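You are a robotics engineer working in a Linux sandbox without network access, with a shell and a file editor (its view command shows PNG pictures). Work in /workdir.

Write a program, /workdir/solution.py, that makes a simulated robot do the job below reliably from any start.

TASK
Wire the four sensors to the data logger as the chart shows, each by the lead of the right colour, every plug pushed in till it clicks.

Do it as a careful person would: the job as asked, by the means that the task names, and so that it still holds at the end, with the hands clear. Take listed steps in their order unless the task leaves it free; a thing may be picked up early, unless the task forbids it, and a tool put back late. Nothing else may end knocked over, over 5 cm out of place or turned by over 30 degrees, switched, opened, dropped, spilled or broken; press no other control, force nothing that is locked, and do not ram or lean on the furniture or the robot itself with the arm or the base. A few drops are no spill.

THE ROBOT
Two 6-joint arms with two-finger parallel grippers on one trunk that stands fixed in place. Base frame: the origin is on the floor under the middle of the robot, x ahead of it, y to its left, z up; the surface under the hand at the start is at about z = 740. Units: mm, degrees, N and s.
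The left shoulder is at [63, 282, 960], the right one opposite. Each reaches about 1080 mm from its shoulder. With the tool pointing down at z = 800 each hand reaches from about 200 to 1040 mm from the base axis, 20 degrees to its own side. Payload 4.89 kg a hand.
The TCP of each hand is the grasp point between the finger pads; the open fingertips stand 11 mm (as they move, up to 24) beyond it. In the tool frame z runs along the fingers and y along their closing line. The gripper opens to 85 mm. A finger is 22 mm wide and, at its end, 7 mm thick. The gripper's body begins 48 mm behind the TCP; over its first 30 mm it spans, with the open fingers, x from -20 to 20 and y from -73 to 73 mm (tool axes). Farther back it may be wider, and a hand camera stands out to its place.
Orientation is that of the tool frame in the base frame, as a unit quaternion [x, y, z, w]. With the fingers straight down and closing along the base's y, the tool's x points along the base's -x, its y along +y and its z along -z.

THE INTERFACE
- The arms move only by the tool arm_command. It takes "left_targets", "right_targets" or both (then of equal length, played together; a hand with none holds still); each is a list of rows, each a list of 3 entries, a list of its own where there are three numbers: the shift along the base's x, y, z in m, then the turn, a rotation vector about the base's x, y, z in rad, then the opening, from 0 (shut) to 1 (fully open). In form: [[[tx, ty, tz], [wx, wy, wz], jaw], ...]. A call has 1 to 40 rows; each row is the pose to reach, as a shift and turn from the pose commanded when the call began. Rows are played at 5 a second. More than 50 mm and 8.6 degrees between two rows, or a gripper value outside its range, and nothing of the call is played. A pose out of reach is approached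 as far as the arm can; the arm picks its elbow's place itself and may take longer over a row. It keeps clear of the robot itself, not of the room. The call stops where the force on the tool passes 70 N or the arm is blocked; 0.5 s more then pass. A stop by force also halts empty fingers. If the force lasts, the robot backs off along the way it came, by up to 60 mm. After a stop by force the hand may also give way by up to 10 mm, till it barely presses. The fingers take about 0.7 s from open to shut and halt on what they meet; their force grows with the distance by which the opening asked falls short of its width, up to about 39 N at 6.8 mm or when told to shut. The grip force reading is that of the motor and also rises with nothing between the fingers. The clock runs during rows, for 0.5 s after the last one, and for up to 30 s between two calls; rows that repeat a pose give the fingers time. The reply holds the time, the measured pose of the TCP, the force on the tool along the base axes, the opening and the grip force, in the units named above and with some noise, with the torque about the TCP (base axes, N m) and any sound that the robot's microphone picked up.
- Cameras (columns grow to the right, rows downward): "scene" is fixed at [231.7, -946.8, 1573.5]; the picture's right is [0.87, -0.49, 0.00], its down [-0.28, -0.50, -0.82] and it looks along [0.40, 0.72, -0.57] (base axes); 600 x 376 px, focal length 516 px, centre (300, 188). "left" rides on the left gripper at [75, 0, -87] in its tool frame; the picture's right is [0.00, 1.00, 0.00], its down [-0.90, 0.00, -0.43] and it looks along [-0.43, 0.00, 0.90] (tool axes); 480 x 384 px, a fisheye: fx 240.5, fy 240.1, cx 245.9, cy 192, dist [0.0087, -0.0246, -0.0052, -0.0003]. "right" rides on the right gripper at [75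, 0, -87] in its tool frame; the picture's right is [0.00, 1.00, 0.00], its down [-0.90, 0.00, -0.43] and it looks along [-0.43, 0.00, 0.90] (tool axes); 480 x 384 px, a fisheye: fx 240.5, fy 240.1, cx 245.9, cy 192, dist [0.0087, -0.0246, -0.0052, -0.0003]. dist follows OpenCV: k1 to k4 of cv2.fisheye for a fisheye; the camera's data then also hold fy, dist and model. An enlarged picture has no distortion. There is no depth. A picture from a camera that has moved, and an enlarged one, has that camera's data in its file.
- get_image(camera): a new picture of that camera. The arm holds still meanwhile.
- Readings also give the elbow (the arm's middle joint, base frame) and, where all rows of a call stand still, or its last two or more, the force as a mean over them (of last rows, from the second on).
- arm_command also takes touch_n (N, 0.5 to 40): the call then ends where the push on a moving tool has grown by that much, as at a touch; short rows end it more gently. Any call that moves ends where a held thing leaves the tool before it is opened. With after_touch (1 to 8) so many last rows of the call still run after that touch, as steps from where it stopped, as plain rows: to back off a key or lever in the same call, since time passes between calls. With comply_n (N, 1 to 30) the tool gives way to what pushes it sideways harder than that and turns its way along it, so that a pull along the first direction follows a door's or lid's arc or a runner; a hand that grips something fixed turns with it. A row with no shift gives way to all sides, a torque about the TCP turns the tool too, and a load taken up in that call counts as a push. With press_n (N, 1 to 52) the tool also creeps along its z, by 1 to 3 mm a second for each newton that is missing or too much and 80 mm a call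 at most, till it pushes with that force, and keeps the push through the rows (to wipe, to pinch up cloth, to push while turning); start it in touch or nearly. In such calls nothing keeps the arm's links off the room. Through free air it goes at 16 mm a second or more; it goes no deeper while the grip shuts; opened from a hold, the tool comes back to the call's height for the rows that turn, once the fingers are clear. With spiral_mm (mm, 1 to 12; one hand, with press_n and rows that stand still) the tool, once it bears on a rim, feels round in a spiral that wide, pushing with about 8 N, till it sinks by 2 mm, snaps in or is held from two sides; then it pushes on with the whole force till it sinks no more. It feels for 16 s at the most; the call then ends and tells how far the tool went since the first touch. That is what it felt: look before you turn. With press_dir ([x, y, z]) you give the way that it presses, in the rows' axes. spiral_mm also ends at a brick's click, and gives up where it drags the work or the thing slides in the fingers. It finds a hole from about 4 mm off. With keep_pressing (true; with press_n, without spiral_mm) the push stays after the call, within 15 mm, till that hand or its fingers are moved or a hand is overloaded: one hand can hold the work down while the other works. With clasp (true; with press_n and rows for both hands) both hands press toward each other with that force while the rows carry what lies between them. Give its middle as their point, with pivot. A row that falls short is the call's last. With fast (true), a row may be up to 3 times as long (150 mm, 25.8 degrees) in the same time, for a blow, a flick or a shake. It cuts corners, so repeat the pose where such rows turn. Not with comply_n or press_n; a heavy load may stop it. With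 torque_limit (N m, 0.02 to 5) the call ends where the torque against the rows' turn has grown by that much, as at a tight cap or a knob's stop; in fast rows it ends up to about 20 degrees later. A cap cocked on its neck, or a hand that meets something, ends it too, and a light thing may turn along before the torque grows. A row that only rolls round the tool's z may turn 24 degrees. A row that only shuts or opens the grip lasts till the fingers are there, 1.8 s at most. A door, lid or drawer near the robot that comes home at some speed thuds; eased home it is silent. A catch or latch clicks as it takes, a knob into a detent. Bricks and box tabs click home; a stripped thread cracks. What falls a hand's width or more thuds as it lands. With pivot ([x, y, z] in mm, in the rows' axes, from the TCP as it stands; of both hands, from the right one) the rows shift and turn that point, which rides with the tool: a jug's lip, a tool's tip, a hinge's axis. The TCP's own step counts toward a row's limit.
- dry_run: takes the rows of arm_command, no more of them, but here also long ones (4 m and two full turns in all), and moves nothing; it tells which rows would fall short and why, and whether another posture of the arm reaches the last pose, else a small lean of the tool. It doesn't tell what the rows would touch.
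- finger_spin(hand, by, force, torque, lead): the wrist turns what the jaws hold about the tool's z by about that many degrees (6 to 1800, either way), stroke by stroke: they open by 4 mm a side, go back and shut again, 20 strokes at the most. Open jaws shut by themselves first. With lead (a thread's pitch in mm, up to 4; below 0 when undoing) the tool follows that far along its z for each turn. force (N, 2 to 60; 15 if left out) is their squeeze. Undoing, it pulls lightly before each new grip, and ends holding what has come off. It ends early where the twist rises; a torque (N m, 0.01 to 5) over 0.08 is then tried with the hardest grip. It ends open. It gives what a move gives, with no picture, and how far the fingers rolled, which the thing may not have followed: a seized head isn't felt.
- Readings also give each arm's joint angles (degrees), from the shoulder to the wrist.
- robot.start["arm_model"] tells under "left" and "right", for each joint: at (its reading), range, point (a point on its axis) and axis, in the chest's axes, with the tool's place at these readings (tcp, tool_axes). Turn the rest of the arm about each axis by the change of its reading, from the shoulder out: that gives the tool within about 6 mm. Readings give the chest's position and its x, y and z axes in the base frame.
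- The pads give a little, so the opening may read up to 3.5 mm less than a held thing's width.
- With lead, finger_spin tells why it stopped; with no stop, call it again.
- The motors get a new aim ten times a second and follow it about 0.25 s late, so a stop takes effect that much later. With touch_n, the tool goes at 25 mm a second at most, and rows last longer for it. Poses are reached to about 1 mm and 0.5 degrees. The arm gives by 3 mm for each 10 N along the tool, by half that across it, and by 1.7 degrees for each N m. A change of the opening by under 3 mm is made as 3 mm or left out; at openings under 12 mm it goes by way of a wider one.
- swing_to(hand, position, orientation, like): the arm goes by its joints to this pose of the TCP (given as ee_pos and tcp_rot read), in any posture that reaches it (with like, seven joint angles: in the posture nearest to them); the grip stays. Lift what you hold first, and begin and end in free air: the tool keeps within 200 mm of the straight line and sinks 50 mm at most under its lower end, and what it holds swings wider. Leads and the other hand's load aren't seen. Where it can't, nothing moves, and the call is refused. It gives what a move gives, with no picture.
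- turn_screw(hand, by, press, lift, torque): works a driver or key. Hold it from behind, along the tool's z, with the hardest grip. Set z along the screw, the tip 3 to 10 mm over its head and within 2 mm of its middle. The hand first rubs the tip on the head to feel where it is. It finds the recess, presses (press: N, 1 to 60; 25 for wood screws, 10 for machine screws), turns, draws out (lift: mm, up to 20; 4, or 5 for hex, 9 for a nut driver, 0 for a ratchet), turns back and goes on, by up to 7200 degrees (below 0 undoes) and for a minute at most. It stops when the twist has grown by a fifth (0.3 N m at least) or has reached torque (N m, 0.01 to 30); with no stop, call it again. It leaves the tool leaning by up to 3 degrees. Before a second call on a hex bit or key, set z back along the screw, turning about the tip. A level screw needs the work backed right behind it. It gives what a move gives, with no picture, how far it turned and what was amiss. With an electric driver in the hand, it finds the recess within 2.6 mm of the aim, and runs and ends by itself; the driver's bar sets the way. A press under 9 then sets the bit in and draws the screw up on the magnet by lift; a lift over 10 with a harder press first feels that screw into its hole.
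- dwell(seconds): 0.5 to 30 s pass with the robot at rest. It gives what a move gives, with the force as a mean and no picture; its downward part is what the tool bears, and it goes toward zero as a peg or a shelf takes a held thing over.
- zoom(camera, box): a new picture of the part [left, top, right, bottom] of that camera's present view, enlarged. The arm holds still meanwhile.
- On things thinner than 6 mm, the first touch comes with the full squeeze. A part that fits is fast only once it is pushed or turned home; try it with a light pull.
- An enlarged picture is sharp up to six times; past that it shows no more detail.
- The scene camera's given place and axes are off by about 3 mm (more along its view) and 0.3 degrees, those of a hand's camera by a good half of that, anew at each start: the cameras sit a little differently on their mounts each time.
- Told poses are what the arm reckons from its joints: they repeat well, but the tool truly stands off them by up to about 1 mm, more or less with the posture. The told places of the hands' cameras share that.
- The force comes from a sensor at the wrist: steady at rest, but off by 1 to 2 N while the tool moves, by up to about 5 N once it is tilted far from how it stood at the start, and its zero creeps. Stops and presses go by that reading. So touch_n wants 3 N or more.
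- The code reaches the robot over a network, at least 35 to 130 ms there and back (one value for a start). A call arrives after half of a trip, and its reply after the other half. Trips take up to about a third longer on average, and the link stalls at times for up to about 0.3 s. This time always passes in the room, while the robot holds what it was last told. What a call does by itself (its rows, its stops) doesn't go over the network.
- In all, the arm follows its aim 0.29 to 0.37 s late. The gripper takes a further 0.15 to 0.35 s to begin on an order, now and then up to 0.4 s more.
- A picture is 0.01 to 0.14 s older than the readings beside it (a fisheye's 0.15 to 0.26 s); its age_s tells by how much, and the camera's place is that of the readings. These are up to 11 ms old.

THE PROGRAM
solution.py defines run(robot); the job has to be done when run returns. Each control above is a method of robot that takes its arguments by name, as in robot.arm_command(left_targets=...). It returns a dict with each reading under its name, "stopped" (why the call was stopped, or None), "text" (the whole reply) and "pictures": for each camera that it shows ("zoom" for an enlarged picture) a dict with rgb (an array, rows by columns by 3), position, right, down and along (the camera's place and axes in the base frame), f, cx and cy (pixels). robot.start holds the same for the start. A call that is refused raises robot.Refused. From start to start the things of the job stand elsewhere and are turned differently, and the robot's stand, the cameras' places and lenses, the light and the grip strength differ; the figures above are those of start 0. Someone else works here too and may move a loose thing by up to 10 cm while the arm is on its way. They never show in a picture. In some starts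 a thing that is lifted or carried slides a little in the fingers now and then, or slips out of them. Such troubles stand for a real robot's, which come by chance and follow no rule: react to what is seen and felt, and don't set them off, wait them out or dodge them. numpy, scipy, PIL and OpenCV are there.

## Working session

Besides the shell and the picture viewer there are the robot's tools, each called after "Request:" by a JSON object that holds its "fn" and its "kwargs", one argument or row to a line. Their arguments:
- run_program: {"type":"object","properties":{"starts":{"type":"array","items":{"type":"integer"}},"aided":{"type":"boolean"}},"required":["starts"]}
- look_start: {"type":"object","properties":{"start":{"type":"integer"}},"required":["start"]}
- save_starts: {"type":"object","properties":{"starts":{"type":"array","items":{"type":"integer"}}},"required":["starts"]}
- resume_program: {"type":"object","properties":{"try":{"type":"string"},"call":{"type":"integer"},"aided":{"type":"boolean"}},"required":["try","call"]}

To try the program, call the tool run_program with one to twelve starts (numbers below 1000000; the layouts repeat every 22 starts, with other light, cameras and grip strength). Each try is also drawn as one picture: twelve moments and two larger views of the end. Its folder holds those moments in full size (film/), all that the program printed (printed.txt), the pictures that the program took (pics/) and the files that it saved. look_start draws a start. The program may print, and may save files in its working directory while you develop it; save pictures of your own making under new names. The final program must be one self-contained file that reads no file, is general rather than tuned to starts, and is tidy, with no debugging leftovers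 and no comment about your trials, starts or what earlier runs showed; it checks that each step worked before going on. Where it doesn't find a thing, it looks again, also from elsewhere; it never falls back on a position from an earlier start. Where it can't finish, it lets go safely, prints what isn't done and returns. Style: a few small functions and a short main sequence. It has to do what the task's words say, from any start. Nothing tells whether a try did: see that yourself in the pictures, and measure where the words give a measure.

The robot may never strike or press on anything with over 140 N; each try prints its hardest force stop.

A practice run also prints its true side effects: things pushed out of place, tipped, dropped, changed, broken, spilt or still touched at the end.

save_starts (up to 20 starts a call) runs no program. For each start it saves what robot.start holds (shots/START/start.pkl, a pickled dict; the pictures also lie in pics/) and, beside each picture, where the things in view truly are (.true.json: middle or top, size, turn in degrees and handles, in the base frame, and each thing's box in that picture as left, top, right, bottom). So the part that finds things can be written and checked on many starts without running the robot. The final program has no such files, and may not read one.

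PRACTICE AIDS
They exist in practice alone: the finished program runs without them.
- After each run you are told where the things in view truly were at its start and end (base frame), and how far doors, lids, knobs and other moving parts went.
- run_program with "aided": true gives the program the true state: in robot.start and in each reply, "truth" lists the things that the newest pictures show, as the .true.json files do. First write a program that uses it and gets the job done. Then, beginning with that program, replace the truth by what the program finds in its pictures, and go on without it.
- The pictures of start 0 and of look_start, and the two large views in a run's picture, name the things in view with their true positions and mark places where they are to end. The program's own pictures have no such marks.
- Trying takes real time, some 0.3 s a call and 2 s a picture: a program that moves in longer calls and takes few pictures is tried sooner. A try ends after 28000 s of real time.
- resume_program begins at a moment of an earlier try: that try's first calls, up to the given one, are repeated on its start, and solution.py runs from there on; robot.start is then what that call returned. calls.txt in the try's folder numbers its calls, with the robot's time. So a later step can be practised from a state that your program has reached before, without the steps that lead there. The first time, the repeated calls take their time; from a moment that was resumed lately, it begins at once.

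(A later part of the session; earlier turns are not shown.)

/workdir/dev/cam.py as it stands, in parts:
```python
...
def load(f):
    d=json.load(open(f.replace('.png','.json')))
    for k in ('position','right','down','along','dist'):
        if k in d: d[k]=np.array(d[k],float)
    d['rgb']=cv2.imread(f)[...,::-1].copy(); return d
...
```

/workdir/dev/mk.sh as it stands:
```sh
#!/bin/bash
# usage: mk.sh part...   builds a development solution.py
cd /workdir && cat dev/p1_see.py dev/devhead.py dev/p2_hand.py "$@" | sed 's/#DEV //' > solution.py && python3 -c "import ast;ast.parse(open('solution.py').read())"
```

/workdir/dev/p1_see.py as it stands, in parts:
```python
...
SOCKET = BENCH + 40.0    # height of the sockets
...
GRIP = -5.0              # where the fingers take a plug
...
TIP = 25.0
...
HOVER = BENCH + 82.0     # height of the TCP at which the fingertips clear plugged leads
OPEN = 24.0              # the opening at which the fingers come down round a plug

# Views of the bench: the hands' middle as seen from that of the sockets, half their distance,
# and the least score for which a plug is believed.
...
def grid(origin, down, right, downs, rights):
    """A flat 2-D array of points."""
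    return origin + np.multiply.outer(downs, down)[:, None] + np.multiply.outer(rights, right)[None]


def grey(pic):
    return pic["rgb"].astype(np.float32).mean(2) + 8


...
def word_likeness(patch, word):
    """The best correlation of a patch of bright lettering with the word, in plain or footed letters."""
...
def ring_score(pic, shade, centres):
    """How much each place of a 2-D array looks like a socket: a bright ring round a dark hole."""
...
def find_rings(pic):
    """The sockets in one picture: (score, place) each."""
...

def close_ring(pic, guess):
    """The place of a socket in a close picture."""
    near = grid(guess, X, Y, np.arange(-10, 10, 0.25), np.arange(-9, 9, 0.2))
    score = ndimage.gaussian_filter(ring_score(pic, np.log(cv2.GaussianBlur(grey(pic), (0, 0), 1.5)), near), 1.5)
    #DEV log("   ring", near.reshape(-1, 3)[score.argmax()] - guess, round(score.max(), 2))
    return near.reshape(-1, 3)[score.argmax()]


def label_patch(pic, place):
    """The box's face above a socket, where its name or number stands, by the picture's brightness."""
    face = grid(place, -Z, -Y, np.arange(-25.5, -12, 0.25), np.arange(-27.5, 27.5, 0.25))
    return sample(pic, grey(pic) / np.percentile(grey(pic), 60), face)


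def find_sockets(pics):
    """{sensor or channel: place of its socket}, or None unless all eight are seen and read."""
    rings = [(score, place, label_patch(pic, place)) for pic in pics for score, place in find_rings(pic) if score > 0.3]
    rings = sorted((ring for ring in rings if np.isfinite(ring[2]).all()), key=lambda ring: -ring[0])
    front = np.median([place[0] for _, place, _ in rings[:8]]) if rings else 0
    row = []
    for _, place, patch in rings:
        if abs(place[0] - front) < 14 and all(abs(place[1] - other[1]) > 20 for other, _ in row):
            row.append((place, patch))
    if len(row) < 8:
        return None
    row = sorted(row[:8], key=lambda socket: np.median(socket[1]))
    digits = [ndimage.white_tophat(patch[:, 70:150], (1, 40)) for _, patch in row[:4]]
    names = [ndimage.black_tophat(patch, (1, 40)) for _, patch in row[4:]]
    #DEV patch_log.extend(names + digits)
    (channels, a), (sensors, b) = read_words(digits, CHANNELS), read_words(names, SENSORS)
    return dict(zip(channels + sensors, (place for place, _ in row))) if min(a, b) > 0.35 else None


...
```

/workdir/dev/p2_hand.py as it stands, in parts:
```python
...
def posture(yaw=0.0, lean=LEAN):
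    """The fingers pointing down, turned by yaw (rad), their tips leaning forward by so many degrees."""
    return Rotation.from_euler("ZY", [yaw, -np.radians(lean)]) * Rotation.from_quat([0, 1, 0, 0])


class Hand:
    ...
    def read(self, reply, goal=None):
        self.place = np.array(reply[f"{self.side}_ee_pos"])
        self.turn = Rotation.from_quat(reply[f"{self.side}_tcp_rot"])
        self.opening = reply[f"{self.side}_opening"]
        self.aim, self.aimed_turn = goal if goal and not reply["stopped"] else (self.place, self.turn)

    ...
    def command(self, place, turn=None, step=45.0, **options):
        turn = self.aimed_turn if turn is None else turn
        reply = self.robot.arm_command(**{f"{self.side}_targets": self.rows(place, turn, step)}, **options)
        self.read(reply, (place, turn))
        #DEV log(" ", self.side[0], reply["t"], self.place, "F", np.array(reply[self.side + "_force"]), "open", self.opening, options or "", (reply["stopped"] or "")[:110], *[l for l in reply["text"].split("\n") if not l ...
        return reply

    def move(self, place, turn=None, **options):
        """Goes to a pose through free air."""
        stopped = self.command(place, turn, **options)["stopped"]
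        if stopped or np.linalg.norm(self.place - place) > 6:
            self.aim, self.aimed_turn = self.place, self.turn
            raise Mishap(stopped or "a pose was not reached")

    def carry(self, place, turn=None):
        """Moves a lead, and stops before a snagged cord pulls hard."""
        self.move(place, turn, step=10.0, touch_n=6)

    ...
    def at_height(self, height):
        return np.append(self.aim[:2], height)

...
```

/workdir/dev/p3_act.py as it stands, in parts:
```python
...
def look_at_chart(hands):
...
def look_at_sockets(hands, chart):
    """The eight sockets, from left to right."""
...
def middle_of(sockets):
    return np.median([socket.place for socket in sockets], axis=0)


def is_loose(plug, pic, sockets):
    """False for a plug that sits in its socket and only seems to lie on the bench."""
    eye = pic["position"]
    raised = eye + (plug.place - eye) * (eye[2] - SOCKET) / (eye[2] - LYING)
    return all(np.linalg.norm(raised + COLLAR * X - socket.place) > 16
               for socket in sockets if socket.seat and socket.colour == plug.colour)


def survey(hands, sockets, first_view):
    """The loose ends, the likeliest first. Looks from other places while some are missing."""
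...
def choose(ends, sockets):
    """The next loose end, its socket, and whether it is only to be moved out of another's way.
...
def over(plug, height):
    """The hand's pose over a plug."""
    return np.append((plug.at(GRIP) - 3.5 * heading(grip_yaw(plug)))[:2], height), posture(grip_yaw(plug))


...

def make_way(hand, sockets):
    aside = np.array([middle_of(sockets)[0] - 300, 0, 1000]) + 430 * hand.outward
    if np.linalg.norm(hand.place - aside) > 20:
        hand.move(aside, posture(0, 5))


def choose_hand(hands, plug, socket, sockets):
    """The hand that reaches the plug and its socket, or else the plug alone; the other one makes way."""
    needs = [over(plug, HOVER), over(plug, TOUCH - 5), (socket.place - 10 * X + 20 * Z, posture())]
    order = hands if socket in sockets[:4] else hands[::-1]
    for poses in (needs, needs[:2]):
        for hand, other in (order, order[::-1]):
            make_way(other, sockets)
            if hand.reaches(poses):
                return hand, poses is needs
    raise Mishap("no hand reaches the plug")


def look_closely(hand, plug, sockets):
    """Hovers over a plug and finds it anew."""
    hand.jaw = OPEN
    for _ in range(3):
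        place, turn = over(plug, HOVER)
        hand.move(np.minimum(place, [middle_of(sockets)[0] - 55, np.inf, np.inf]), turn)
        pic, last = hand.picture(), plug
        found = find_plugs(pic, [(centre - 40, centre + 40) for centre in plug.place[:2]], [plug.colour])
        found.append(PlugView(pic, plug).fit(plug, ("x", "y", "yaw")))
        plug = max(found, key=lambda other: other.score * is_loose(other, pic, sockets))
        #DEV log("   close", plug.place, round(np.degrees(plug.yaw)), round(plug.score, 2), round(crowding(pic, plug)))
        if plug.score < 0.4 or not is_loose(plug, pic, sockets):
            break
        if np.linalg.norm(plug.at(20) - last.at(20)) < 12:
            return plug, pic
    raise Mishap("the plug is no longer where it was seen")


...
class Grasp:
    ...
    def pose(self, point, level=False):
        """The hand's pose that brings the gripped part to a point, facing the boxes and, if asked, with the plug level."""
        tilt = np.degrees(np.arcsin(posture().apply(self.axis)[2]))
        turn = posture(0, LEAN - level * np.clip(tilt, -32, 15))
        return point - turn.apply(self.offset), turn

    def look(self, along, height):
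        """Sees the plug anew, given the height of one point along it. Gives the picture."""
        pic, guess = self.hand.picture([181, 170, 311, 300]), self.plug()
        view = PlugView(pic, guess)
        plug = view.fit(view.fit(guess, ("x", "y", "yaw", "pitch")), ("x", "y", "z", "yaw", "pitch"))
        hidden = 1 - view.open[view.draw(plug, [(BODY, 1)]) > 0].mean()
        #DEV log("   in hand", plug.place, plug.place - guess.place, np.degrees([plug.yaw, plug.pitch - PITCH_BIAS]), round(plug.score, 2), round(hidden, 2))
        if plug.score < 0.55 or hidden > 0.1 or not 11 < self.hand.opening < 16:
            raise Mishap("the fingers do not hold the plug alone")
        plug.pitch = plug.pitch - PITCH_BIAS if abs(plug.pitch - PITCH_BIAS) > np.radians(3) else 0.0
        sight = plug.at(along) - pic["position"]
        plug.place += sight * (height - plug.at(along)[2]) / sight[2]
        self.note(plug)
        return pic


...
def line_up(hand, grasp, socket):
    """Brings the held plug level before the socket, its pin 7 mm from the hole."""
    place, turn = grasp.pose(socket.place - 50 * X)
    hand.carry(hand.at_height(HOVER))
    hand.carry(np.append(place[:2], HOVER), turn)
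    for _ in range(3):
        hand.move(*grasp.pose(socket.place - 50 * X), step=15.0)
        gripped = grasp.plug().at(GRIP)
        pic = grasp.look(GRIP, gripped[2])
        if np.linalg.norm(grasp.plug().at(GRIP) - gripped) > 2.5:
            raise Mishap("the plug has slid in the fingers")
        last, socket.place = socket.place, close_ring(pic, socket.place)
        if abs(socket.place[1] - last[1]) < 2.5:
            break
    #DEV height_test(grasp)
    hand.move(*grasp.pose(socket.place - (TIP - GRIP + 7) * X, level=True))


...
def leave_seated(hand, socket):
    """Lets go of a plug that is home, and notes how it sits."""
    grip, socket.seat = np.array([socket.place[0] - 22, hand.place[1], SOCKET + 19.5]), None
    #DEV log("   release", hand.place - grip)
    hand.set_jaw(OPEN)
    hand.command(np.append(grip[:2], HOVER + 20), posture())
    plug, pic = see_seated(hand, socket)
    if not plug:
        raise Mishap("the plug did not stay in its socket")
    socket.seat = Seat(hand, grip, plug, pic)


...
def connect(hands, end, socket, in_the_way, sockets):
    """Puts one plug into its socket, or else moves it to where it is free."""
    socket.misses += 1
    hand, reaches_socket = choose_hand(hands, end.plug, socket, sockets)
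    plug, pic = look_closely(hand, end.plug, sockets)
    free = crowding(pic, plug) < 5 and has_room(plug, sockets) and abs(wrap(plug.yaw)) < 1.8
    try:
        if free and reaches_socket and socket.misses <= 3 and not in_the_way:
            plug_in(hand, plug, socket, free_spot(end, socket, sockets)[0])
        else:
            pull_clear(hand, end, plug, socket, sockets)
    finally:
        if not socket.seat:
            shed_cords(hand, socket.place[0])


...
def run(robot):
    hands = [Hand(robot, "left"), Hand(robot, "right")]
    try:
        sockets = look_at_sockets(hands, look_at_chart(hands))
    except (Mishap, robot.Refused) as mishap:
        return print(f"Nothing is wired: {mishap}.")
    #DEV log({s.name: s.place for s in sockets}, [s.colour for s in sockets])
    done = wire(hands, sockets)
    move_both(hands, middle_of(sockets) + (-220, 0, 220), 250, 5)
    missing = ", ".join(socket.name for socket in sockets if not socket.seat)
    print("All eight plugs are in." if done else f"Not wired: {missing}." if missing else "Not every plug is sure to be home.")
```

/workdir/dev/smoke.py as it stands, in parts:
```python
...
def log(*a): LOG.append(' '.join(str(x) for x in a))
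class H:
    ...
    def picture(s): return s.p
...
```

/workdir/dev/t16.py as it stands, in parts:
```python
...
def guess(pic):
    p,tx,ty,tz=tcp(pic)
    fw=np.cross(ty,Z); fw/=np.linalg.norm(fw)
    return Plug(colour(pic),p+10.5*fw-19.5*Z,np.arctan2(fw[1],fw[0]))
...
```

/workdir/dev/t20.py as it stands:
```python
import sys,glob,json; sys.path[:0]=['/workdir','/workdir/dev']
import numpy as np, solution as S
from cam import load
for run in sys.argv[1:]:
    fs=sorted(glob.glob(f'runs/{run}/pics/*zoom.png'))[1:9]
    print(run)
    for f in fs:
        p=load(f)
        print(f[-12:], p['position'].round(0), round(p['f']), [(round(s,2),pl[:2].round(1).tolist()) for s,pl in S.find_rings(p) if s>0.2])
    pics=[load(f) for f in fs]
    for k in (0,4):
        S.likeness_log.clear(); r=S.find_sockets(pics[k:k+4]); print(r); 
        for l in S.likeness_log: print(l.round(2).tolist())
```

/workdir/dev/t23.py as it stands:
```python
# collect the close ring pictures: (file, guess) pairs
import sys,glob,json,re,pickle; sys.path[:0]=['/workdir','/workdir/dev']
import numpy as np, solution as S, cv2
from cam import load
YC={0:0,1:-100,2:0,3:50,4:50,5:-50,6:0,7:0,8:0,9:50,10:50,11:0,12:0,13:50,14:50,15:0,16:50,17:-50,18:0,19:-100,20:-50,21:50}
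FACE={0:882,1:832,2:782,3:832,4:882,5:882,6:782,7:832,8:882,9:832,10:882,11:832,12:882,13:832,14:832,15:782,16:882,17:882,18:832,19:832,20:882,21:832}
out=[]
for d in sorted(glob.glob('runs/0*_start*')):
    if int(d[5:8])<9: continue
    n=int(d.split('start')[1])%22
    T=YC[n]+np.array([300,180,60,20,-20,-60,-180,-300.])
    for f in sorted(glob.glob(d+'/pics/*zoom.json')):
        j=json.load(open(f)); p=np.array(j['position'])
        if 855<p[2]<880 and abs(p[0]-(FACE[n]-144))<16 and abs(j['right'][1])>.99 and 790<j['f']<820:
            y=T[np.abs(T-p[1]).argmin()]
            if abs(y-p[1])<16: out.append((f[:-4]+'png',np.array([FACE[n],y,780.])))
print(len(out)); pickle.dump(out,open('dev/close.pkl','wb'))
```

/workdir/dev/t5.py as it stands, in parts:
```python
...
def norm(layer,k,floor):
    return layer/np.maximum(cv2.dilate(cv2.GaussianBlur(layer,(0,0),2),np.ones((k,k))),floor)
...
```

View /workdir/v/a.png

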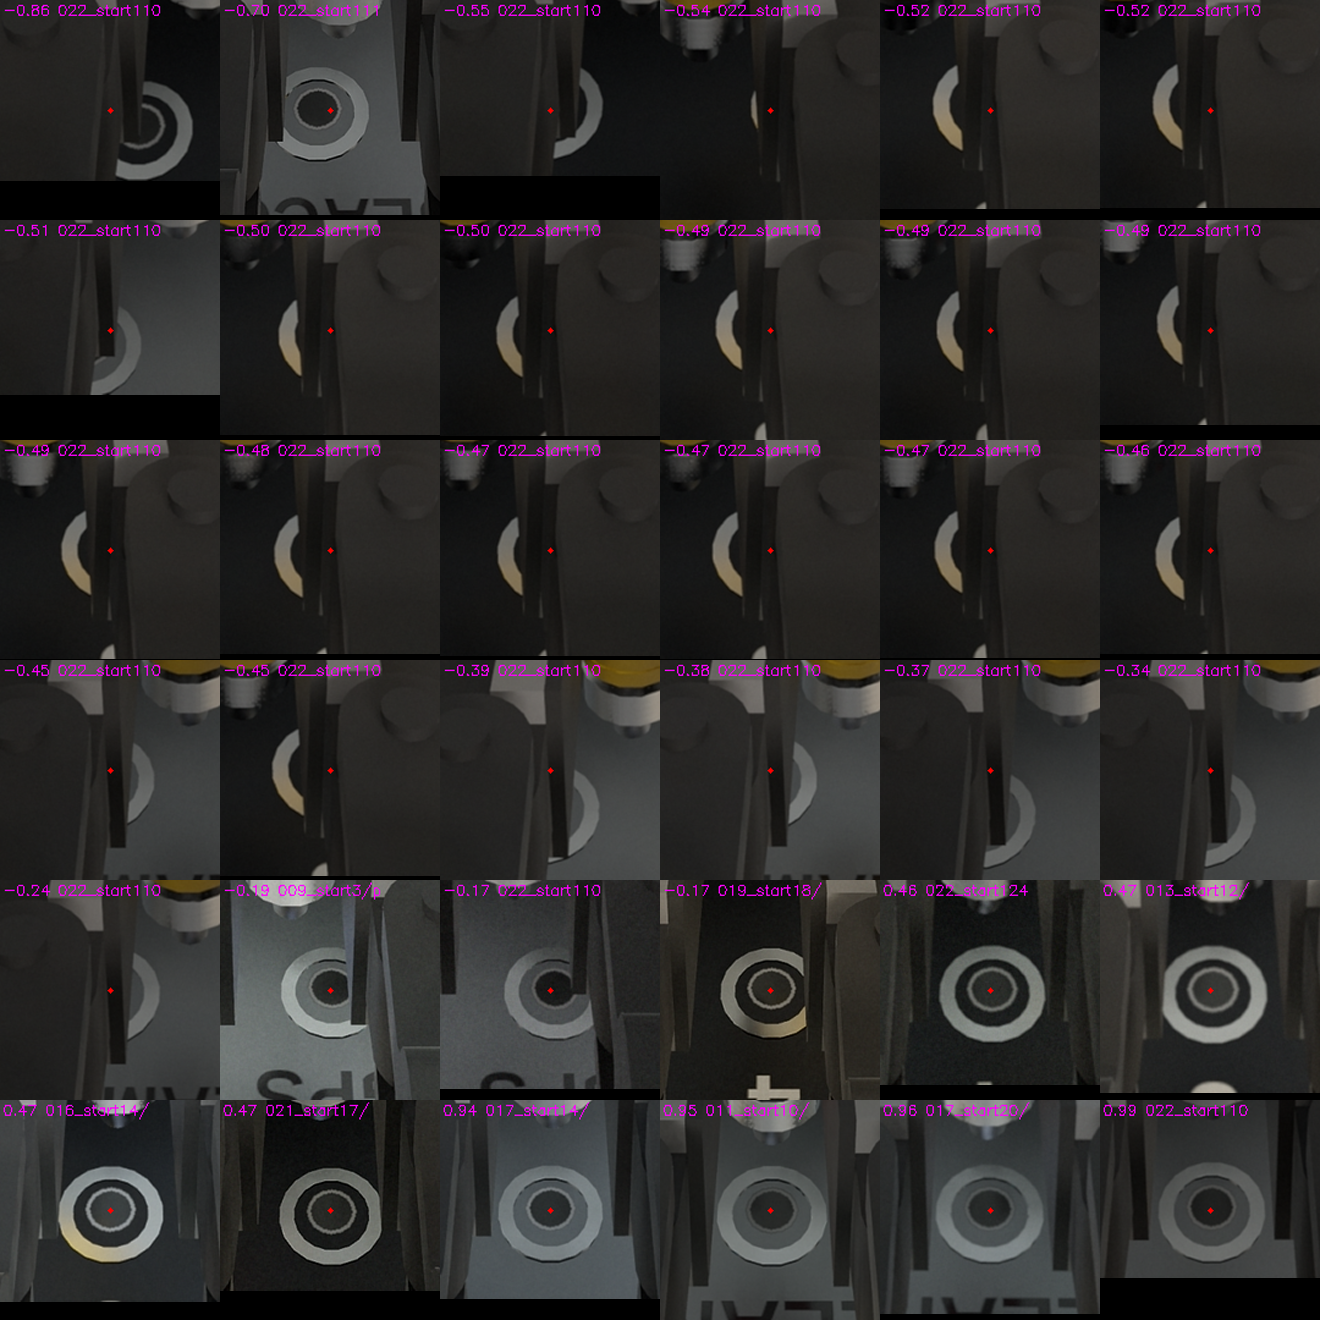

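```bash
cd /workdir && grep -n -B14 -m3 'no longer where' runs/022_start110/log.txt | cut -c1-200; echo; tail -60 runs/022_start110/log.txt | cut -c1-200; grep -n -B6 -m1 'not reached' runs/022_start110/log.txt | cut -c1-200; ls runs/022_start110/pics | tail -30
```

```text
1123-   seen 0 yellow [ 767.4 -155.2  747. ] -80 0.69 0 []
1124-   cost 1 harm 5.0 effort 0.78 wait 0 crowd 1 bare 66
1125-   cost 4 harm 0 effort 0.87 wait 0 crowd 0 bare inf
1126-   cost LAMBDA harm 2.44 effort 0.85 wait 0 crowd 0 bare inf
1127-   cost 2 harm 4.92 effort 1.99 wait 1 crowd 133 bare 41
1128-   cost 3 harm 0 effort 1.6 wait 2 crowd 0 bare inf
1129-JOB yellow [ 799.2 -119.1  747. ] 4
1130-  l 1717.8 [ 578.7  426.5 1000.6] F [-0.2 -0.7  1.2] open 84.8  
1131-  r 1719.4 [ 791.  -119.1  822.3] F [0.2 0.6 0.4] open 24.3  
1132-   close [ 767.4 -154.6  747. ] -80 0.79 0
1133-  r 1722.7 [ 766.2 -146.2  821.9] F [0.1 0.9 0.6] open 24.3  
1134-   close [ 799. -117.  747.] 0 0.8 0
1135-  r 1725.9 [ 791.3 -117.3  821.8] F [-0.1  0.3  0.1] open 24.3  
1136-   close [ 767.3 -154.4  747. ] -80 0.78 0
1137:MISHAP the plug is no longer where it was seen
--
1181-   seen 0 yellow [ 799.5 -118.5  747. ] -2 0.61 0 []
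1182-   cost 1 harm 4.83 effort 0.8 wait 0 crowd 0 bare 176
1183-   cost 4 harm 0 effort 0.87 wait 0 crowd 0 bare inf
1184-   cost LAMBDA harm 2.38 effort 0.85 wait 0 crowd 0 bare inf
1185-   cost 2 harm 2.5 effort 2.67 wait 1 crowd 42 bare inf
1186-   cost 3 harm 0 effort 1.6 wait 2 crowd 0 bare inf
1187-JOB yellow [ 799.5 -118.5  747. ] 4
1188-  l 1788.2 [577.1 430.  999.2] F [-0.3 -0.5  1.2] open 85.1  
1189-  r 1790.1 [ 791.2 -117.6  821.9] F [-0.1  0.3  0.4] open 24.0  
1190-   close [ 767.9 -154.4  747. ] -80 0.77 0
1191-  r 1793.3 [ 767.1 -146.4  822.1] F [0.5 0.4 0.3] open 24.0  
1192-   close [ 798.9 -116.9  747. ] 0 0.8 0
1193-  r 1796.6 [ 791.3 -117.1  821.9] F [-0.1  0.4  0.2] open 24.0  
1194-   close [ 767.7 -154.7  747. ] -80 0.78 0
1195:MISHAP the plug is no longer where it was seen
--
1264-   seen 0 yellow [ 799.1 -118.6  747. ] -3 0.61 0 []
1265-   cost 1 harm 4.81 effort 1.12 wait 0 crowd 0 bare 144
1266-   cost 4 harm 0 effort 0.87 wait 0 crowd 0 bare inf
1267-   cost LAMBDA harm 2.41 effort 0.85 wait 0 crowd 0 bare inf
1268-   cost 2 harm 2.61 effort 1.56 wait 1 crowd 0 bare 139
1269-   cost 3 harm 0 effort 1.6 wait 2 crowd 0 bare inf
1270-JOB yellow [ 799.1 -118.6  747. ] 4
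1271-  l 1895.4 [ 577.7  430.  1000.1] F [ 1.  -0.2  1.9] open 85.1  
1272-  r 1897.2 [ 790.9 -118.4  821.9] F [0.4 0.  0.5] open 23.7  
1273-   close [ 768.2 -154.4  747. ] -80 0.77 0
1274-  r 1900.5 [ 767.  -145.8  821.7] F [0.7 0.5 0.4] open 23.7  
1275-   close [ 798.6 -117.   747. ] 0 0.8 0
1276-  r 1903.8 [ 791.  -117.5  822.1] F [0.  0.2 0.1] open 23.7  
1277-   close [ 767.6 -154.8  747. ] -80 0.79 0
1278:MISHAP the plug is no longer where it was seen

   seen 0 blue [ 768.1 -223.5  747. ] -12 0.76 0 []
   seen 0 yellow [ 768.5 -153.3  747. ] -80 0.65 0 []
   seen 0 yellow [ 799.4 -118.9  747. ] -3 0.59 0 []
   cost 4 harm 0 effort 0.87 wait 0 crowd 0 bare inf
   cost LAMBDA harm 2.48 effort 0.85 wait 0 crowd 0 bare inf
   cost 3 harm 0 effort 1.6 wait 2 crowd 0 bare inf
JOB yellow [ 799.4 -118.9  747. ] 4
  l 2554.2 [578.2 429.3 999.2] F [-0.5 -0.8  2. ] open 85.1  
  r 2556.0 [ 791.2 -118.7  821.6] F [0.5 0.2 0.7] open 24.3  
   close [ 769.4 -153.3  747. ] -79 0.75 0
  r 2559.3 [ 767.7 -145.4  821.6] F [0.6 0.5 1.1] open 24.3  
   close [ 799.3 -117.7  747. ] 0 0.78 0
  r 2562.7 [ 790.9 -118.   821.4] F [ 0.3 -0.3  0.4] open 24.3  
   close [ 768.9 -153.5  747. ] -79 0.76 0
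MISHAP the plug is no longer where it was seen
both 2565.3 [778.  204.1 909. ] [778.  -95.3 909.7] 
   seen 0 blue [ 768.4 -224.7  747. ] -12 0.79 0 []
   seen 0 yellow [ 799.5 -120.1  747. ] -2 0.68 0 []
   seen 0 yellow [ 768.7 -154.1  747. ] -80 0.66 0 []
   cost 4 harm 0 effort 0.88 wait 0 crowd 0 bare inf
   cost LAMBDA harm 2.5 effort 0.84 wait 0 crowd 0 bare inf
   cost 3 harm 0 effort 1.6 wait 2 crowd 0 bare inf
JOB yellow [ 799.5 -120.1  747. ] 4
  l 2570.1 [578.2 429.3 999.4] F [-0.6 -0.6  0.7] open 85.1  
  r 2572.4 [ 791.2 -120.2  821.7] F [0.2 0.3 0.9] open 24.0  
   close [ 768.9 -153.4  747. ] -79 0.76 0
  r 2575.7 [ 767.3 -145.3  821.8] F [0.7 0.3 0.8] open 24.0  
   close [ 799.3 -117.8  747. ] 0 0.78 0
  r 2579.0 [ 791.  -117.8  821.9] F [0.2 0.  0.1] open 24.0  
   close [ 769.2 -153.2  747. ] -79 0.75 0
MISHAP the plug is no longer where it was seen
  r 2582.2 [ 578.3 -430.1  999.8] F [0.7 0.1 0.4] open 24.0  
  l 2584.8 [856.7 299.4 840.7] F [-0.1 -0.1  2.8] open 24.3  
   seated GPS [0.14, 0.13, 0.0] 0.0 0.86 True again
  l 2586.5 [856.4 179.7 841.4] F [-0.6  0.   2.1] open 24.3  
   seated LEAN [-0.06, -0.06, 0.0] -0.1 0.85 True again
  l 2588.2 [856.4  59.3 841.6] F [-0.1 -0.5  2.3] open 24.3  
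   seated 1 [0.11, -0.0, 0.0] 0.2 0.81 True again
  l 2589.5 [855.6  19.6 841.3] F [ 0.3 -0.3  2.3] open 24.3  
   seated 2 [0.15, 0.08, 0.0] 0.2 0.86 True again
  l 2593.0 [577.9 429.  998.6] F [-0.4 -0.5  1.7] open 24.3  
  r 2595.6 [ 865.  -299.2  841.7] F [-0.1 -0.2  0.6] open 24.0  
   seated BEACON [-0.02, -0.17, 0.0] -0.0 0.89 True again
both 2598.1 [628.4 123.6 948.7] [ 627.8 -215.5  949.8] 
   seen 0 blue [ 768.1 -223.5  747. ] -12 0.69 0 []
   seen 0 yellow [ 769.1 -153.3  747. ] -81 0.62 6 []
   seen 0 yellow [ 800.8 -118.7  747. ] -3 0.49 0 []
   cost 4 harm 0 effort 0.86 wait 0 crowd 0 bare inf
   cost LAMBDA harm 2.38 effort 1.84 wait 0 crowd 6 bare inf
   cost 3 harm 0 effort 1.6 wait 2 crowd 0 bare inf
JOB yellow [ 800.8 -118.7  747. ] 4
  l 2604.0 [578.7 429.7 998.8] F [-0.9 -0.6  1.3] open 85.1  
  r 2606.2 [ 791.8 -118.1  821.5] F [ 0.4 -0.4  0.7] open 24.0  
   close [ 769.1 -153.3  747. ] -79 0.74 0
  r 2609.5 [ 767.4 -144.7  821.8] F [0.6 0.5 1. ] open 24.0  
   close [ 799.2 -117.8  747. ] 0 0.77 0
  r 2612.8 [ 790.6 -117.8  821.5] F [ 0.2 -0.2  0.2] open 24.0  
   close [ 769.  -153.6  747. ] -79 0.76 0
MISHAP the plug is no longer where it was seen
both 2615.3 [658.4 254.2 999. ] [ 658.  -245.5  999.7] 
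247-  r 333.5 [ 751.5 -111.5  771.5] F [0.  0.6 0.4] open 14.1 {'touch_n': 5} 
248-  r 334.9 [ 751.5 -111.5  771.5] F [0.1 0.6 0.5] open 24.0  
249-  r 336.2 [ 751.3 -111.5  847. ] F [-0.1  0.1 -0.3] open 24.0  
250-  r 337.6 [ 801.  -111.6  846.7] F [-0.3  0.7 -0.2] open 24.0  
251-MISHAP the plug did not click
252-  r 340.6 [ 582.4 -434.  1004.7] F [-0.1  0.   0.1] open 24.0  
253:MISHAP a pose was not reached
968_zoom.json
968_zoom.png
970_left.json
970_left.png
971_right.json
971_right.png
975_right.json
975_right.png
977_right.json
977_right.png
979_right.json
979_right.png
981_left.json
981_left.png
982_right.json
982_right.png
986_right.json
986_right.png
988_right.json
988_right.png
990_right.json
990_right.png
992_left.json
992_left.png
993_right.json
993_right.png
997_right.json
997_right.png
999_right.json
999_right.png
```

```bash
cd /workdir && sed -n 225,252p runs/022_start110/log.txt | cut -c1-420; grep -h -o 'stopped in row.*' runs/022_start110/calls.txt | sort | uniq -c | sort -rn | head -3; head -c 600 runs/022_start110/calls.txt
```

```text
  r 281.3 [785.7 -68.  822.1] F [-0.2 -0.1  0. ] open 24.3  
   close [794.5 -68.8 747. ] -7 0.84 0
  r 282.6 [785.7 -68.  822.3] F [-0.4  0.   0. ] open 24.3  
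  r 287.6 [786.  -68.4 765.3] F [-0.2  0.4  1.3] open 24.3 {'touch_n': 5} stopped in row 22 (right hand): the force on the tool changed by as much as was asked; the commanded pose now 
   touch 0.1
  r 288.7 [786.1 -68.4 766.5] F [-0.4  0.5  0.1] open 24.3  
  r 290.3 [786.2 -68.5 766.7] F [-0.3  0.3  0.6] open 14.1  
   in hand [794.7 -69.6 748.5] [ 0.2 -0.8  1.5] [-6.5  0.9] 0.83 0.0
  r 293.6 [785.9 -68.4 821.8] F [-0.7  0.5 -0.6] open 14.1 {'touch_n': 6} 
  r 297.0 [837.3 -36.3 821.7] F [-0.5  0.3  0.1] open 14.1 {'touch_n': 6} 
  r 298.4 [837.  -36.2 799.8] F [0.  0.5 0.3] open 14.1  
   in hand [845.3 -36.  781.8] [-2.2  0.2  1.7] [0.4 0.2] 0.81 0.0
   ring [-3.   2.2  0. ] -0.23
  r 299.7 [847.1 -34.3 799.7] F [-0.9  0.3 -0.2] open 14.1  
  r 301.8 [852.3 -34.  799.5] F [-3.4 -0.2 -0.2] open 14.1 {'touch_n': 20} stopped in row 8 (right hand): the force on the tool changed by as much as was asked; the commanded pose now l
   went 5.0 False [ 0.4 -0.2]
  r 303.0 [851.1 -33.8 799.5] F [-0.5  0.  -0.3] open 14.1  
  r 320.5 [852.2 -36.4 804.8] F [-9.1  2.9  1.2] open 14.1 {'press_n': 10, 'spiral_mm': 5, 'press_dir': [1, 0, 0]}  the right tool went since the first touch: [0.0, -2.5, 5.4]
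   went 4.9 False [-2.   5.1]
  r 322.5 [834.6 -38.7 804.2] F [ 0.3  0.5 -0.5] open 14.1 {'touch_n': 25} 
  r 324.3 [834.4 -38.1 826.7] F [-0.1  0.2 -0.5] open 14.1 {'touch_n': 10} 
  r 329.7 [ 751.4 -111.6  826.7] F [ 0.2  0.6 -0.4] open 14.1 {'touch_n': 10} 
  r 333.5 [ 751.5 -111.5  771.5] F [0.  0.6 0.4] open 14.1 {'touch_n': 5} 
  r 334.9 [ 751.5 -111.5  771.5] F [0.1 0.6 0.5] open 24.0  
  r 336.2 [ 751.3 -111.5  847. ] F [-0.1  0.1 -0.3] open 24.0  
  r 337.6 [ 801.  -111.6  846.7] F [-0.3  0.7 -0.2] open 24.0  
MISHAP the plug did not click
  r 340.6 [ 582.4 -434.  1004.7] F [-0.1  0.   0.1] open 24.0  
1 2.1 s arm_command
2 2.2 s zoom
3 4.6 s arm_command
4 4.7 s zoom
5 4.8 s zoom
6 4.8 s zoom
7 4.9 s zoom
8 7.3 s arm_command
9 7.4 s zoom
10 7.5 s zoom
11 7.5 s zoom
12 7.6 s zoom
13 10.4 s arm_command
14 10.4 s get_image
15 12.0 s get_image
16 18.7 s arm_command
17 18.8 s dry_run
18 20.8 s arm_command
19 20.8 s get_image
20 22.1 s arm_command
21 27.1 s arm_command
22 28.2 s arm_command
23 29.8 s arm_command
24 29.9 s zoom
25 33.1 s arm_command
26 38.4 s arm_command
27 39.8 s arm_command
28 39.8 s zoom
29 41.1 s arm_command
30 44.4 s arm_command
31 45.9 s arm_command
32 47.1 s arm_command
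33 4
```

```bash
cd /workdir && cp dev/p1_see.py dev/p1_v22.py && cp dev/p3_act.py dev/p3_v22.py && cp dev/p2_hand.py dev/p2_v22.py && cat > dev/t25.py <<'EOF'
import sys,glob,json,re,pickle; sys.path[:0]=['/workdir','/workdir/dev']
import numpy as np, solution as S, cv2
from cam import load
exec(''.join(l for l in open('dev/t23.py') if l.startswith(('YC','FACE'))))
R=pickle.load(open('dev/rings.pkl','rb'))
names=['GPS','LEAN','1','2','3','4','LAMBDA','BEACON']
D=[]
for n,out in R.items():
    T=YC[n%22]+np.array([300,180,60,20,-20,-60,-180,-300.])
    for f,cam,rings in out:
        p=load(f)
        for s,pl in rings:
            k=np.abs(T-pl[1]).argmin()
            if abs(T[k]-pl[1])<17 and abs(pl[0]-FACE[n%22])<15:
                pt=S.label_patch(p,pl)
                if np.isfinite(pt).all(): D.append((n,names[k],pt,abs(pl[1]-cam[1])))
            else: print('stray',n,f,s,pl)
pickle.dump(D,open('dev/labels.pkl','wb')); print(len(D))
EOF
python3 dev/t25.py; cat > dev/t26.py <<'EOF'
import sys,glob,json,re,pickle,time; sys.path[:0]=['/workdir','/workdir/dev']
import numpy as np, solution as S, cv2
from scipy import ndimage
from functools import cache
D=pickle.load(open('dev/labels.pkl','rb'))
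@cache
def models(word,heights,stretch):
    out=[]
    for font in (cv2.FONT_HERSHEY_SIMPLEX, cv2.FONT_HERSHEY_COMPLEX):
        c=cv2.putText(np.zeros((90,60*len(word)+40),np.uint8),word,(20,65),font,2,255,6,cv2.LINE_AA)
        x,y,w,h=cv2.boundingRect(c); c=c[y:y+h,x:x+w].astype(np.float32)
        for H in heights:
            for s in stretch:
                out.append(np.pad(cv2.resize(c,(round(w*H/h*s),H),interpolation=cv2.INTER_AREA),((2,2),(8,8))))
    return out
def slide(ink,word):
    ink=np.pad(ink.astype(np.float32),((3,3),(20,20)))
    return max([cv2.matchTemplate(ink,m,cv2.TM_CCOEFF_NORMED).max() for m in models(word,(29,32,35,38),tuple(np.arange(.8,1.25,.03))) if m.shape[1]<ink.shape[1]],default=0)
def old(ink,word): return S.word_likeness(ink,word)
def prep_old(pt,name): return ndimage.white_tophat(pt[:,70:150],(1,40)) if name in '1234' else ndimage.black_tophat(pt,(1,40))
def prep_new(pt,name): return ndimage.white_tophat(pt[:,70:150],(1,40)) if name in '1234' else ndimage.black_tophat(np.minimum(pt,np.median(pt)),(1,40))
for tag,prep,fn in (('old',prep_old,old),('clip',prep_new,old),('slide',prep_new,slide)):
    t=time.time(); own={};mar={}
    for n,name,pt,off in D[::2] if tag=='slide' else D:
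        W=S.CHANNELS if name in '1234' else S.SENSORS
        L={w:fn(prep(pt,name),w) for w in W}
        own.setdefault(name,[]).append(L[name]); mar.setdefault(name,[]).append(L[name]-max(v for w,v in L.items() if w!=name))
    print(tag,round(time.time()-t))
    for name in own: print('  ',name,len(own[name]),np.percentile(own[name],[0,5,50]).round(2).tolist(),np.percentile(mar[name],[0,5,50]).round(2).tolist())
EOF
python3 dev/t26.py
```

```text
564
old 11
   2 75 [0.58, 0.63, 0.76] [0.05, 0.11, 0.25]
   3 90 [0.55, 0.62, 0.73] [-0.09, -0.0, 0.15]
   1 72 [0.82, 0.85, 0.91] [0.34, 0.39, 0.46]
   LEAN 65 [0.15, 0.76, 0.81] [-0.06, 0.58, 0.63]
   GPS 55 [0.07, 0.09, 0.8] [-0.1, -0.08, 0.59]
   BEACON 53 [0.36, 0.39, 0.76] [0.13, 0.16, 0.46]
   LAMBDA 70 [0.33, 0.63, 0.8] [0.16, 0.35, 0.5]
   4 84 [0.68, 0.72, 0.81] [0.15, 0.2, 0.35]
clip 11
   2 75 [0.58, 0.63, 0.76] [0.05, 0.11, 0.25]
   3 90 [0.55, 0.62, 0.73] [-0.09, -0.0, 0.15]
   1 72 [0.82, 0.85, 0.91] [0.34, 0.39, 0.46]
   LEAN 65 [0.73, 0.77, 0.81] [0.54, 0.59, 0.63]
   GPS 55 [0.7, 0.73, 0.8] [0.53, 0.53, 0.59]
   BEACON 53 [0.68, 0.72, 0.77] [0.42, 0.43, 0.46]
   LAMBDA 70 [0.63, 0.69, 0.78] [0.38, 0.43, 0.49]
   4 84 [0.68, 0.72, 0.81] [0.15, 0.2, 0.35]
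slide 40
   2 41 [0.74, 0.76, 0.82] [0.0, 0.05, 0.08]
   1 36 [0.79, 0.8, 0.81] [0.04, 0.05, 0.08]
   LEAN 30 [0.72, 0.78, 0.82] [0.3, 0.36, 0.41]
   BEACON 22 [0.76, 0.77, 0.79] [0.26, 0.26, 0.27]
   LAMBDA 38 [0.68, 0.69, 0.77] [0.13, 0.16, 0.19]
   3 41 [0.73, 0.74, 0.79] [0.03, 0.06, 0.09]
   GPS 30 [0.78, 0.8, 0.83] [0.4, 0.41, 0.45]
   4 44 [0.77, 0.78, 0.8] [0.04, 0.09, 0.14]
```

```bash
cd /workdir && python3 - <<'EOF'
import re
def sub(path, old, new):
    s=open(path).read(); assert s.count(old)==1,(path,old,s.count(old)); open(path,'w').write(s.replace(old,new))
P1,P2,P3='dev/p1_see.py','dev/p2_hand.py','dev/p3_act.py'
sub(P1,'''def close_ring(pic, guess):
    """The place of a socket in a close picture."""
    near = grid(guess, X, Y, np.arange(-10, 10, 0.25), np.arange(-9, 9, 0.2))
    score = ndimage.gaussian_filter(ring_score(pic, np.log(cv2.GaussianBlur(grey(pic), (0, 0), 1.5)), near), 1.5)
    #DEV log("   ring", near.reshape(-1, 3)[score.argmax()] - guess, round(score.max(), 2))
    return near.reshape(-1, 3)[score.argmax()]
''','''def close_ring(pic, guess, doubt):
    """The place of a socket in a close picture, within so many mm of a guess."""
    near = grid(guess, X, Y, np.arange(-doubt, doubt, 0.25), np.arange(-doubt, doubt, 0.2))
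    score = ndimage.gaussian_filter(ring_score(pic, np.log(cv2.GaussianBlur(grey(pic), (0, 0), 1.5)), near), 1.5)
    #DEV log("   ring", doubt, near.reshape(-1, 3)[score.argmax()] - guess, round(score.max(), 2))
    return near.reshape(-1, 3)[score.argmax()] if score.max() > 0 else guess
''')
sub(P1,'''    rings = [(score, place, label_patch(pic, place)) for pic in pics for score, place in find_rings(pic) if score > 0.3]
''','''    rings = [(score - abs(place[1] - pic["position"][1]) / 600, place, label_patch(pic, place))
             for pic in pics for score, place in find_rings(pic) if score > 0.3]
''')
sub(P1,"ndimage.black_tophat(patch, (1, 40))","ndimage.black_tophat(np.minimum(patch, np.median(patch)), (1, 40))")
sub(P1,'''OPEN = 24.0              # the opening at which the fingers come down round a plug
''','''OPEN = 24.0              # the opening at which the fingers come down round a plug
FINGERS = [181, 170, 311, 300]    # the part of a hand's picture that shows what is between its fingers
''')
sub(P2,'''        self.read(reply, (place, turn))
''','''        self.read(reply, None if "press_n" in options else (place, turn))
''')
sub(P3,"self.hand.picture([181, 170, 311, 300])","self.hand.picture(FINGERS)")
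sub(P3,'''def is_loose(plug, pic, sockets):''','''def hands_for(socket, hands, sockets):
    """The hand on the socket's side, and the other one."""
    return hands if socket in sockets[:4] else hands[::-1]


def make_way(hand, sockets):
    aside = np.array([middle_of(sockets)[0] - 300, 0, 1000]) + 430 * hand.outward
    if np.linalg.norm(hand.place - aside) > 20:
        hand.move(aside, posture(0, 5))


def measure_sockets(hands, sockets):
    """Finds each socket more exactly from straight before it, where errors of the lens count least."""
    for socket in sockets:
        hand, other = hands_for(socket, hands, sockets)
        make_way(other, sockets)
        hand.move(socket.place + (-90, 0, 55), posture())
        socket.place = close_ring(hand.picture(FINGERS), socket.place, 17)


def is_loose(plug, pic, sockets):''')
sub(P3,'''def make_way(hand, sockets):
    aside = np.array([middle_of(sockets)[0] - 300, 0, 1000]) + 430 * hand.outward
    if np.linalg.norm(hand.place - aside) > 20:
        hand.move(aside, posture(0, 5))


def choose_hand''','''def choose_hand''')
sub(P3,"    order = hands if socket in sockets[:4] else hands[::-1]\n","    order = hands_for(socket, hands, sockets)\n")
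sub(P3,'''    hand.jaw = OPEN
    for _ in range(3):
        place, turn = over(plug, HOVER)''','''    for _ in range(3):
        place, turn = over(plug, HOVER)''')
sub(P3,'''        plug = max(found, key=lambda other: other.score * is_loose(other, pic, sockets))
''','''        plug = max(found, key=lambda new: new.score * is_loose(new, pic, sockets) - np.linalg.norm(new.place - last.place) / 150)
''')
sub(P3,'''    place, turn = grasp.pose(socket.place - 50 * X)
    hand.carry(hand.at_height(HOVER))
    hand.carry(np.append(place[:2], HOVER), turn)
    for _ in range(3):
        hand.move(*grasp.pose(socket.place - 50 * X), step=15.0)
''','''    hole = socket.place
    place, turn = grasp.pose(hole - 50 * X)
    hand.carry(hand.at_height(HOVER))
    hand.carry(np.append(place[:2], HOVER), turn)
    for _ in range(3):
        hand.move(*grasp.pose(hole - 50 * X), step=15.0)
''')
sub(P3,'''        last, socket.place = socket.place, close_ring(pic, socket.place)
        if abs(socket.place[1] - last[1]) < 2.5:
            break
''','''        last, hole = hole, close_ring(pic, socket.place, 7)
        if abs(hole[1] - last[1]) < 2.5:
            break
''')
sub(P3,"grasp.pose(socket.place - (TIP - GRIP + 7) * X, level=True)","grasp.pose(hole - (TIP - GRIP + 7) * X, level=True)")
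sub(P3,"np.array([socket.place[0] - 22, hand.place[1], SOCKET + 19.5]), None","np.array([min(hand.place[0], socket.place[0] - 20), hand.place[1], SOCKET + 19.5]), None")
sub(P3,'''    plug, pic = look_closely(hand, end.plug, sockets)
''','''    hand.jaw = OPEN
    plug, pic = look_closely(hand, end.plug, sockets) if socket.misses <= 4 else (end.plug, end.pic)
''')
sub(P3,'''        sockets = look_at_sockets(hands, look_at_chart(hands))
''','''        sockets = look_at_sockets(hands, look_at_chart(hands))
        measure_sockets(hands, sockets)
''')
EOF
cat > dev/look_only.py <<'EOF'


def wire(hands, sockets):
    ends = survey(hands, sockets, 0)
    log("ENDS", len(ends))
    end, socket, way = choose(ends, sockets)
    hand, _ = choose_hand(hands, end.plug, socket, sockets)
    hand.jaw = OPEN
    look_closely(hand, end.plug, sockets)
    return False
EOF
dev/mk.sh dev/p3_act.py dev/look_only.py; python3 dev/t20.py 022_start120 022_start110 | grep -v zoom | cut -c1-330 | grep -v '^\[\['; cat dev/smoke.py
```

```text
022_start120
{'1': array([879.2, 110.1, 780. ]), '4': array([875.5, -15.7, 780. ]), '2': array([879.2,  71.1, 780. ]), '3': array([878.7,  32.6, 780. ]), 'LEAN': array([879.2, 227.1, 780. ]), 'BEACON': array([ 875.4, -250.9,  780. ]), 'LAMBDA': array([ 876. , -132.9,  780. ]), 'GPS': array([879.7, 344.1, 780. ])}
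{'1': array([878.6, 108.5, 780. ]), '2': array([878.9,  69.5, 780. ]), '3': array([878.6,  30.5, 780. ]), '4': array([878.9,  -8.8, 780. ]), 'BEACON': array([ 875.1, -252.3,  780. ]), 'LEAN': array([878.1, 224.9, 780. ]), 'LAMBDA': array([ 874.9, -134.6,  780. ]), 'GPS': array([877.9, 340.9, 780. ])}
022_start110
{'3': array([881.5, -20.8, 780. ]), '4': array([881.5, -60.3, 780. ]), '1': array([878.9,  66.8, 780. ]), '2': array([877.4,  29.3, 780. ]), 'LAMBDA': array([ 882.2, -180.1,  780. ]), 'LEAN': array([878.1, 182.6, 780. ]), 'BEACON': array([ 883. , -300.6,  780. ]), 'GPS': array([878.6, 298.2, 780. ])}
{'1': array([877.6,  64. , 780. ]), '2': array([876.4,  26.5, 780. ]), '3': array([877.1, -12.7, 780. ]), '4': array([876.1, -50.5, 780. ]), 'LEAN': array([877.1, 179.4, 780. ]), 'BEACON': array([ 882.4, -300.1,  780. ]), 'LAMBDA': array([ 880.8, -180.8,  780. ]), 'GPS': array([877.1, 295.2, 780. ])}
# runs choose/pull_clear on stored survey pictures with a dummy robot
import sys,glob,re; sys.path.insert(0,'/workdir/dev')
from cam import load
exec(open('/workdir/solution.py').read())
LOG=[]
def log(*a): LOG.append(' '.join(str(x) for x in a))
class H:
    def __init__(s,p): s.p=p; s.place=p['position']+[85,0,-80]
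    def picture(s): return s.p
def move_both(*a): pass
class R:
    def __init__(s):
        s.p=np.array([600,0,900.]); s.t=posture(); s.start=s.rep()
    def rep(s): return {'left_ee_pos':s.p.tolist(),'left_tcp_rot':s.t.as_quat(),'left_opening':4.,'stopped':None,'text':'','t':0,'left_force':[0,0,0]}
    def arm_command(s,left_targets,**k):
        a=np.array([r[0] for r in left_targets]); w=np.array([r[1] for r in left_targets]); assert np.isfinite(a).all() and len(a)<=40
        assert np.linalg.norm(np.diff(np.vstack([[0,0,0],a]),axis=0),axis=1).max()<.05
        s.p=s.p+1000*a[-1]; s.t=Rotation.from_rotvec(w[-1])*s.t; return s.rep()
def go(d,k,seated):
    a,b=load(f'{d}/pics/{k:03d}_left.png'),load(f'{d}/pics/{k+1:03d}_right.png'); yc=round((a['position'][1]+b['position'][1])/100)*50; fx=round((a['position'][0]+250-32)/50)*50+32
    sockets=[Socket(nm,c,np.array([fx,yc+y,780.]),seat=nm in seated) for nm,c,y in (('GPS','green',300),('LEAN','red',180),('1','red',60),('2','green',20),('3','blue',-20),('4','yellow',-60),('LAMBDA','yellow',-180),('BEACON','blue',-300))]
    ends=survey([H(a),H(b)],sockets,0); e,s,park=choose(ends,sockets); print(d[-11:],k,'->',s.name,park)
    for e,s in pair_up(ends,sockets).items():
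        LOG.clear()
        for _ in range(3):
            try: pull_clear(Hand(R(),'left'),e,e.plug,s,sockets)
            except Mishap as m: LOG.append('PULL '+str(m))
        print('  ',s.name,e.place[:2].round(),'bare',e.bare,'crowd',round(e.crowding),[re.sub(r'PULL (\w+) .* lag (\S+) to.*',r'\1 \2',l) for l in LOG if l.startswith('PULL')])
S='GPS,LEAN,LAMBDA,BEACON'
for x in sys.argv[1:]:
    d,k,s=(x.split(':')+[S])[:3]; go('/workdir/runs/'+d,int(k),s.split(','))
```

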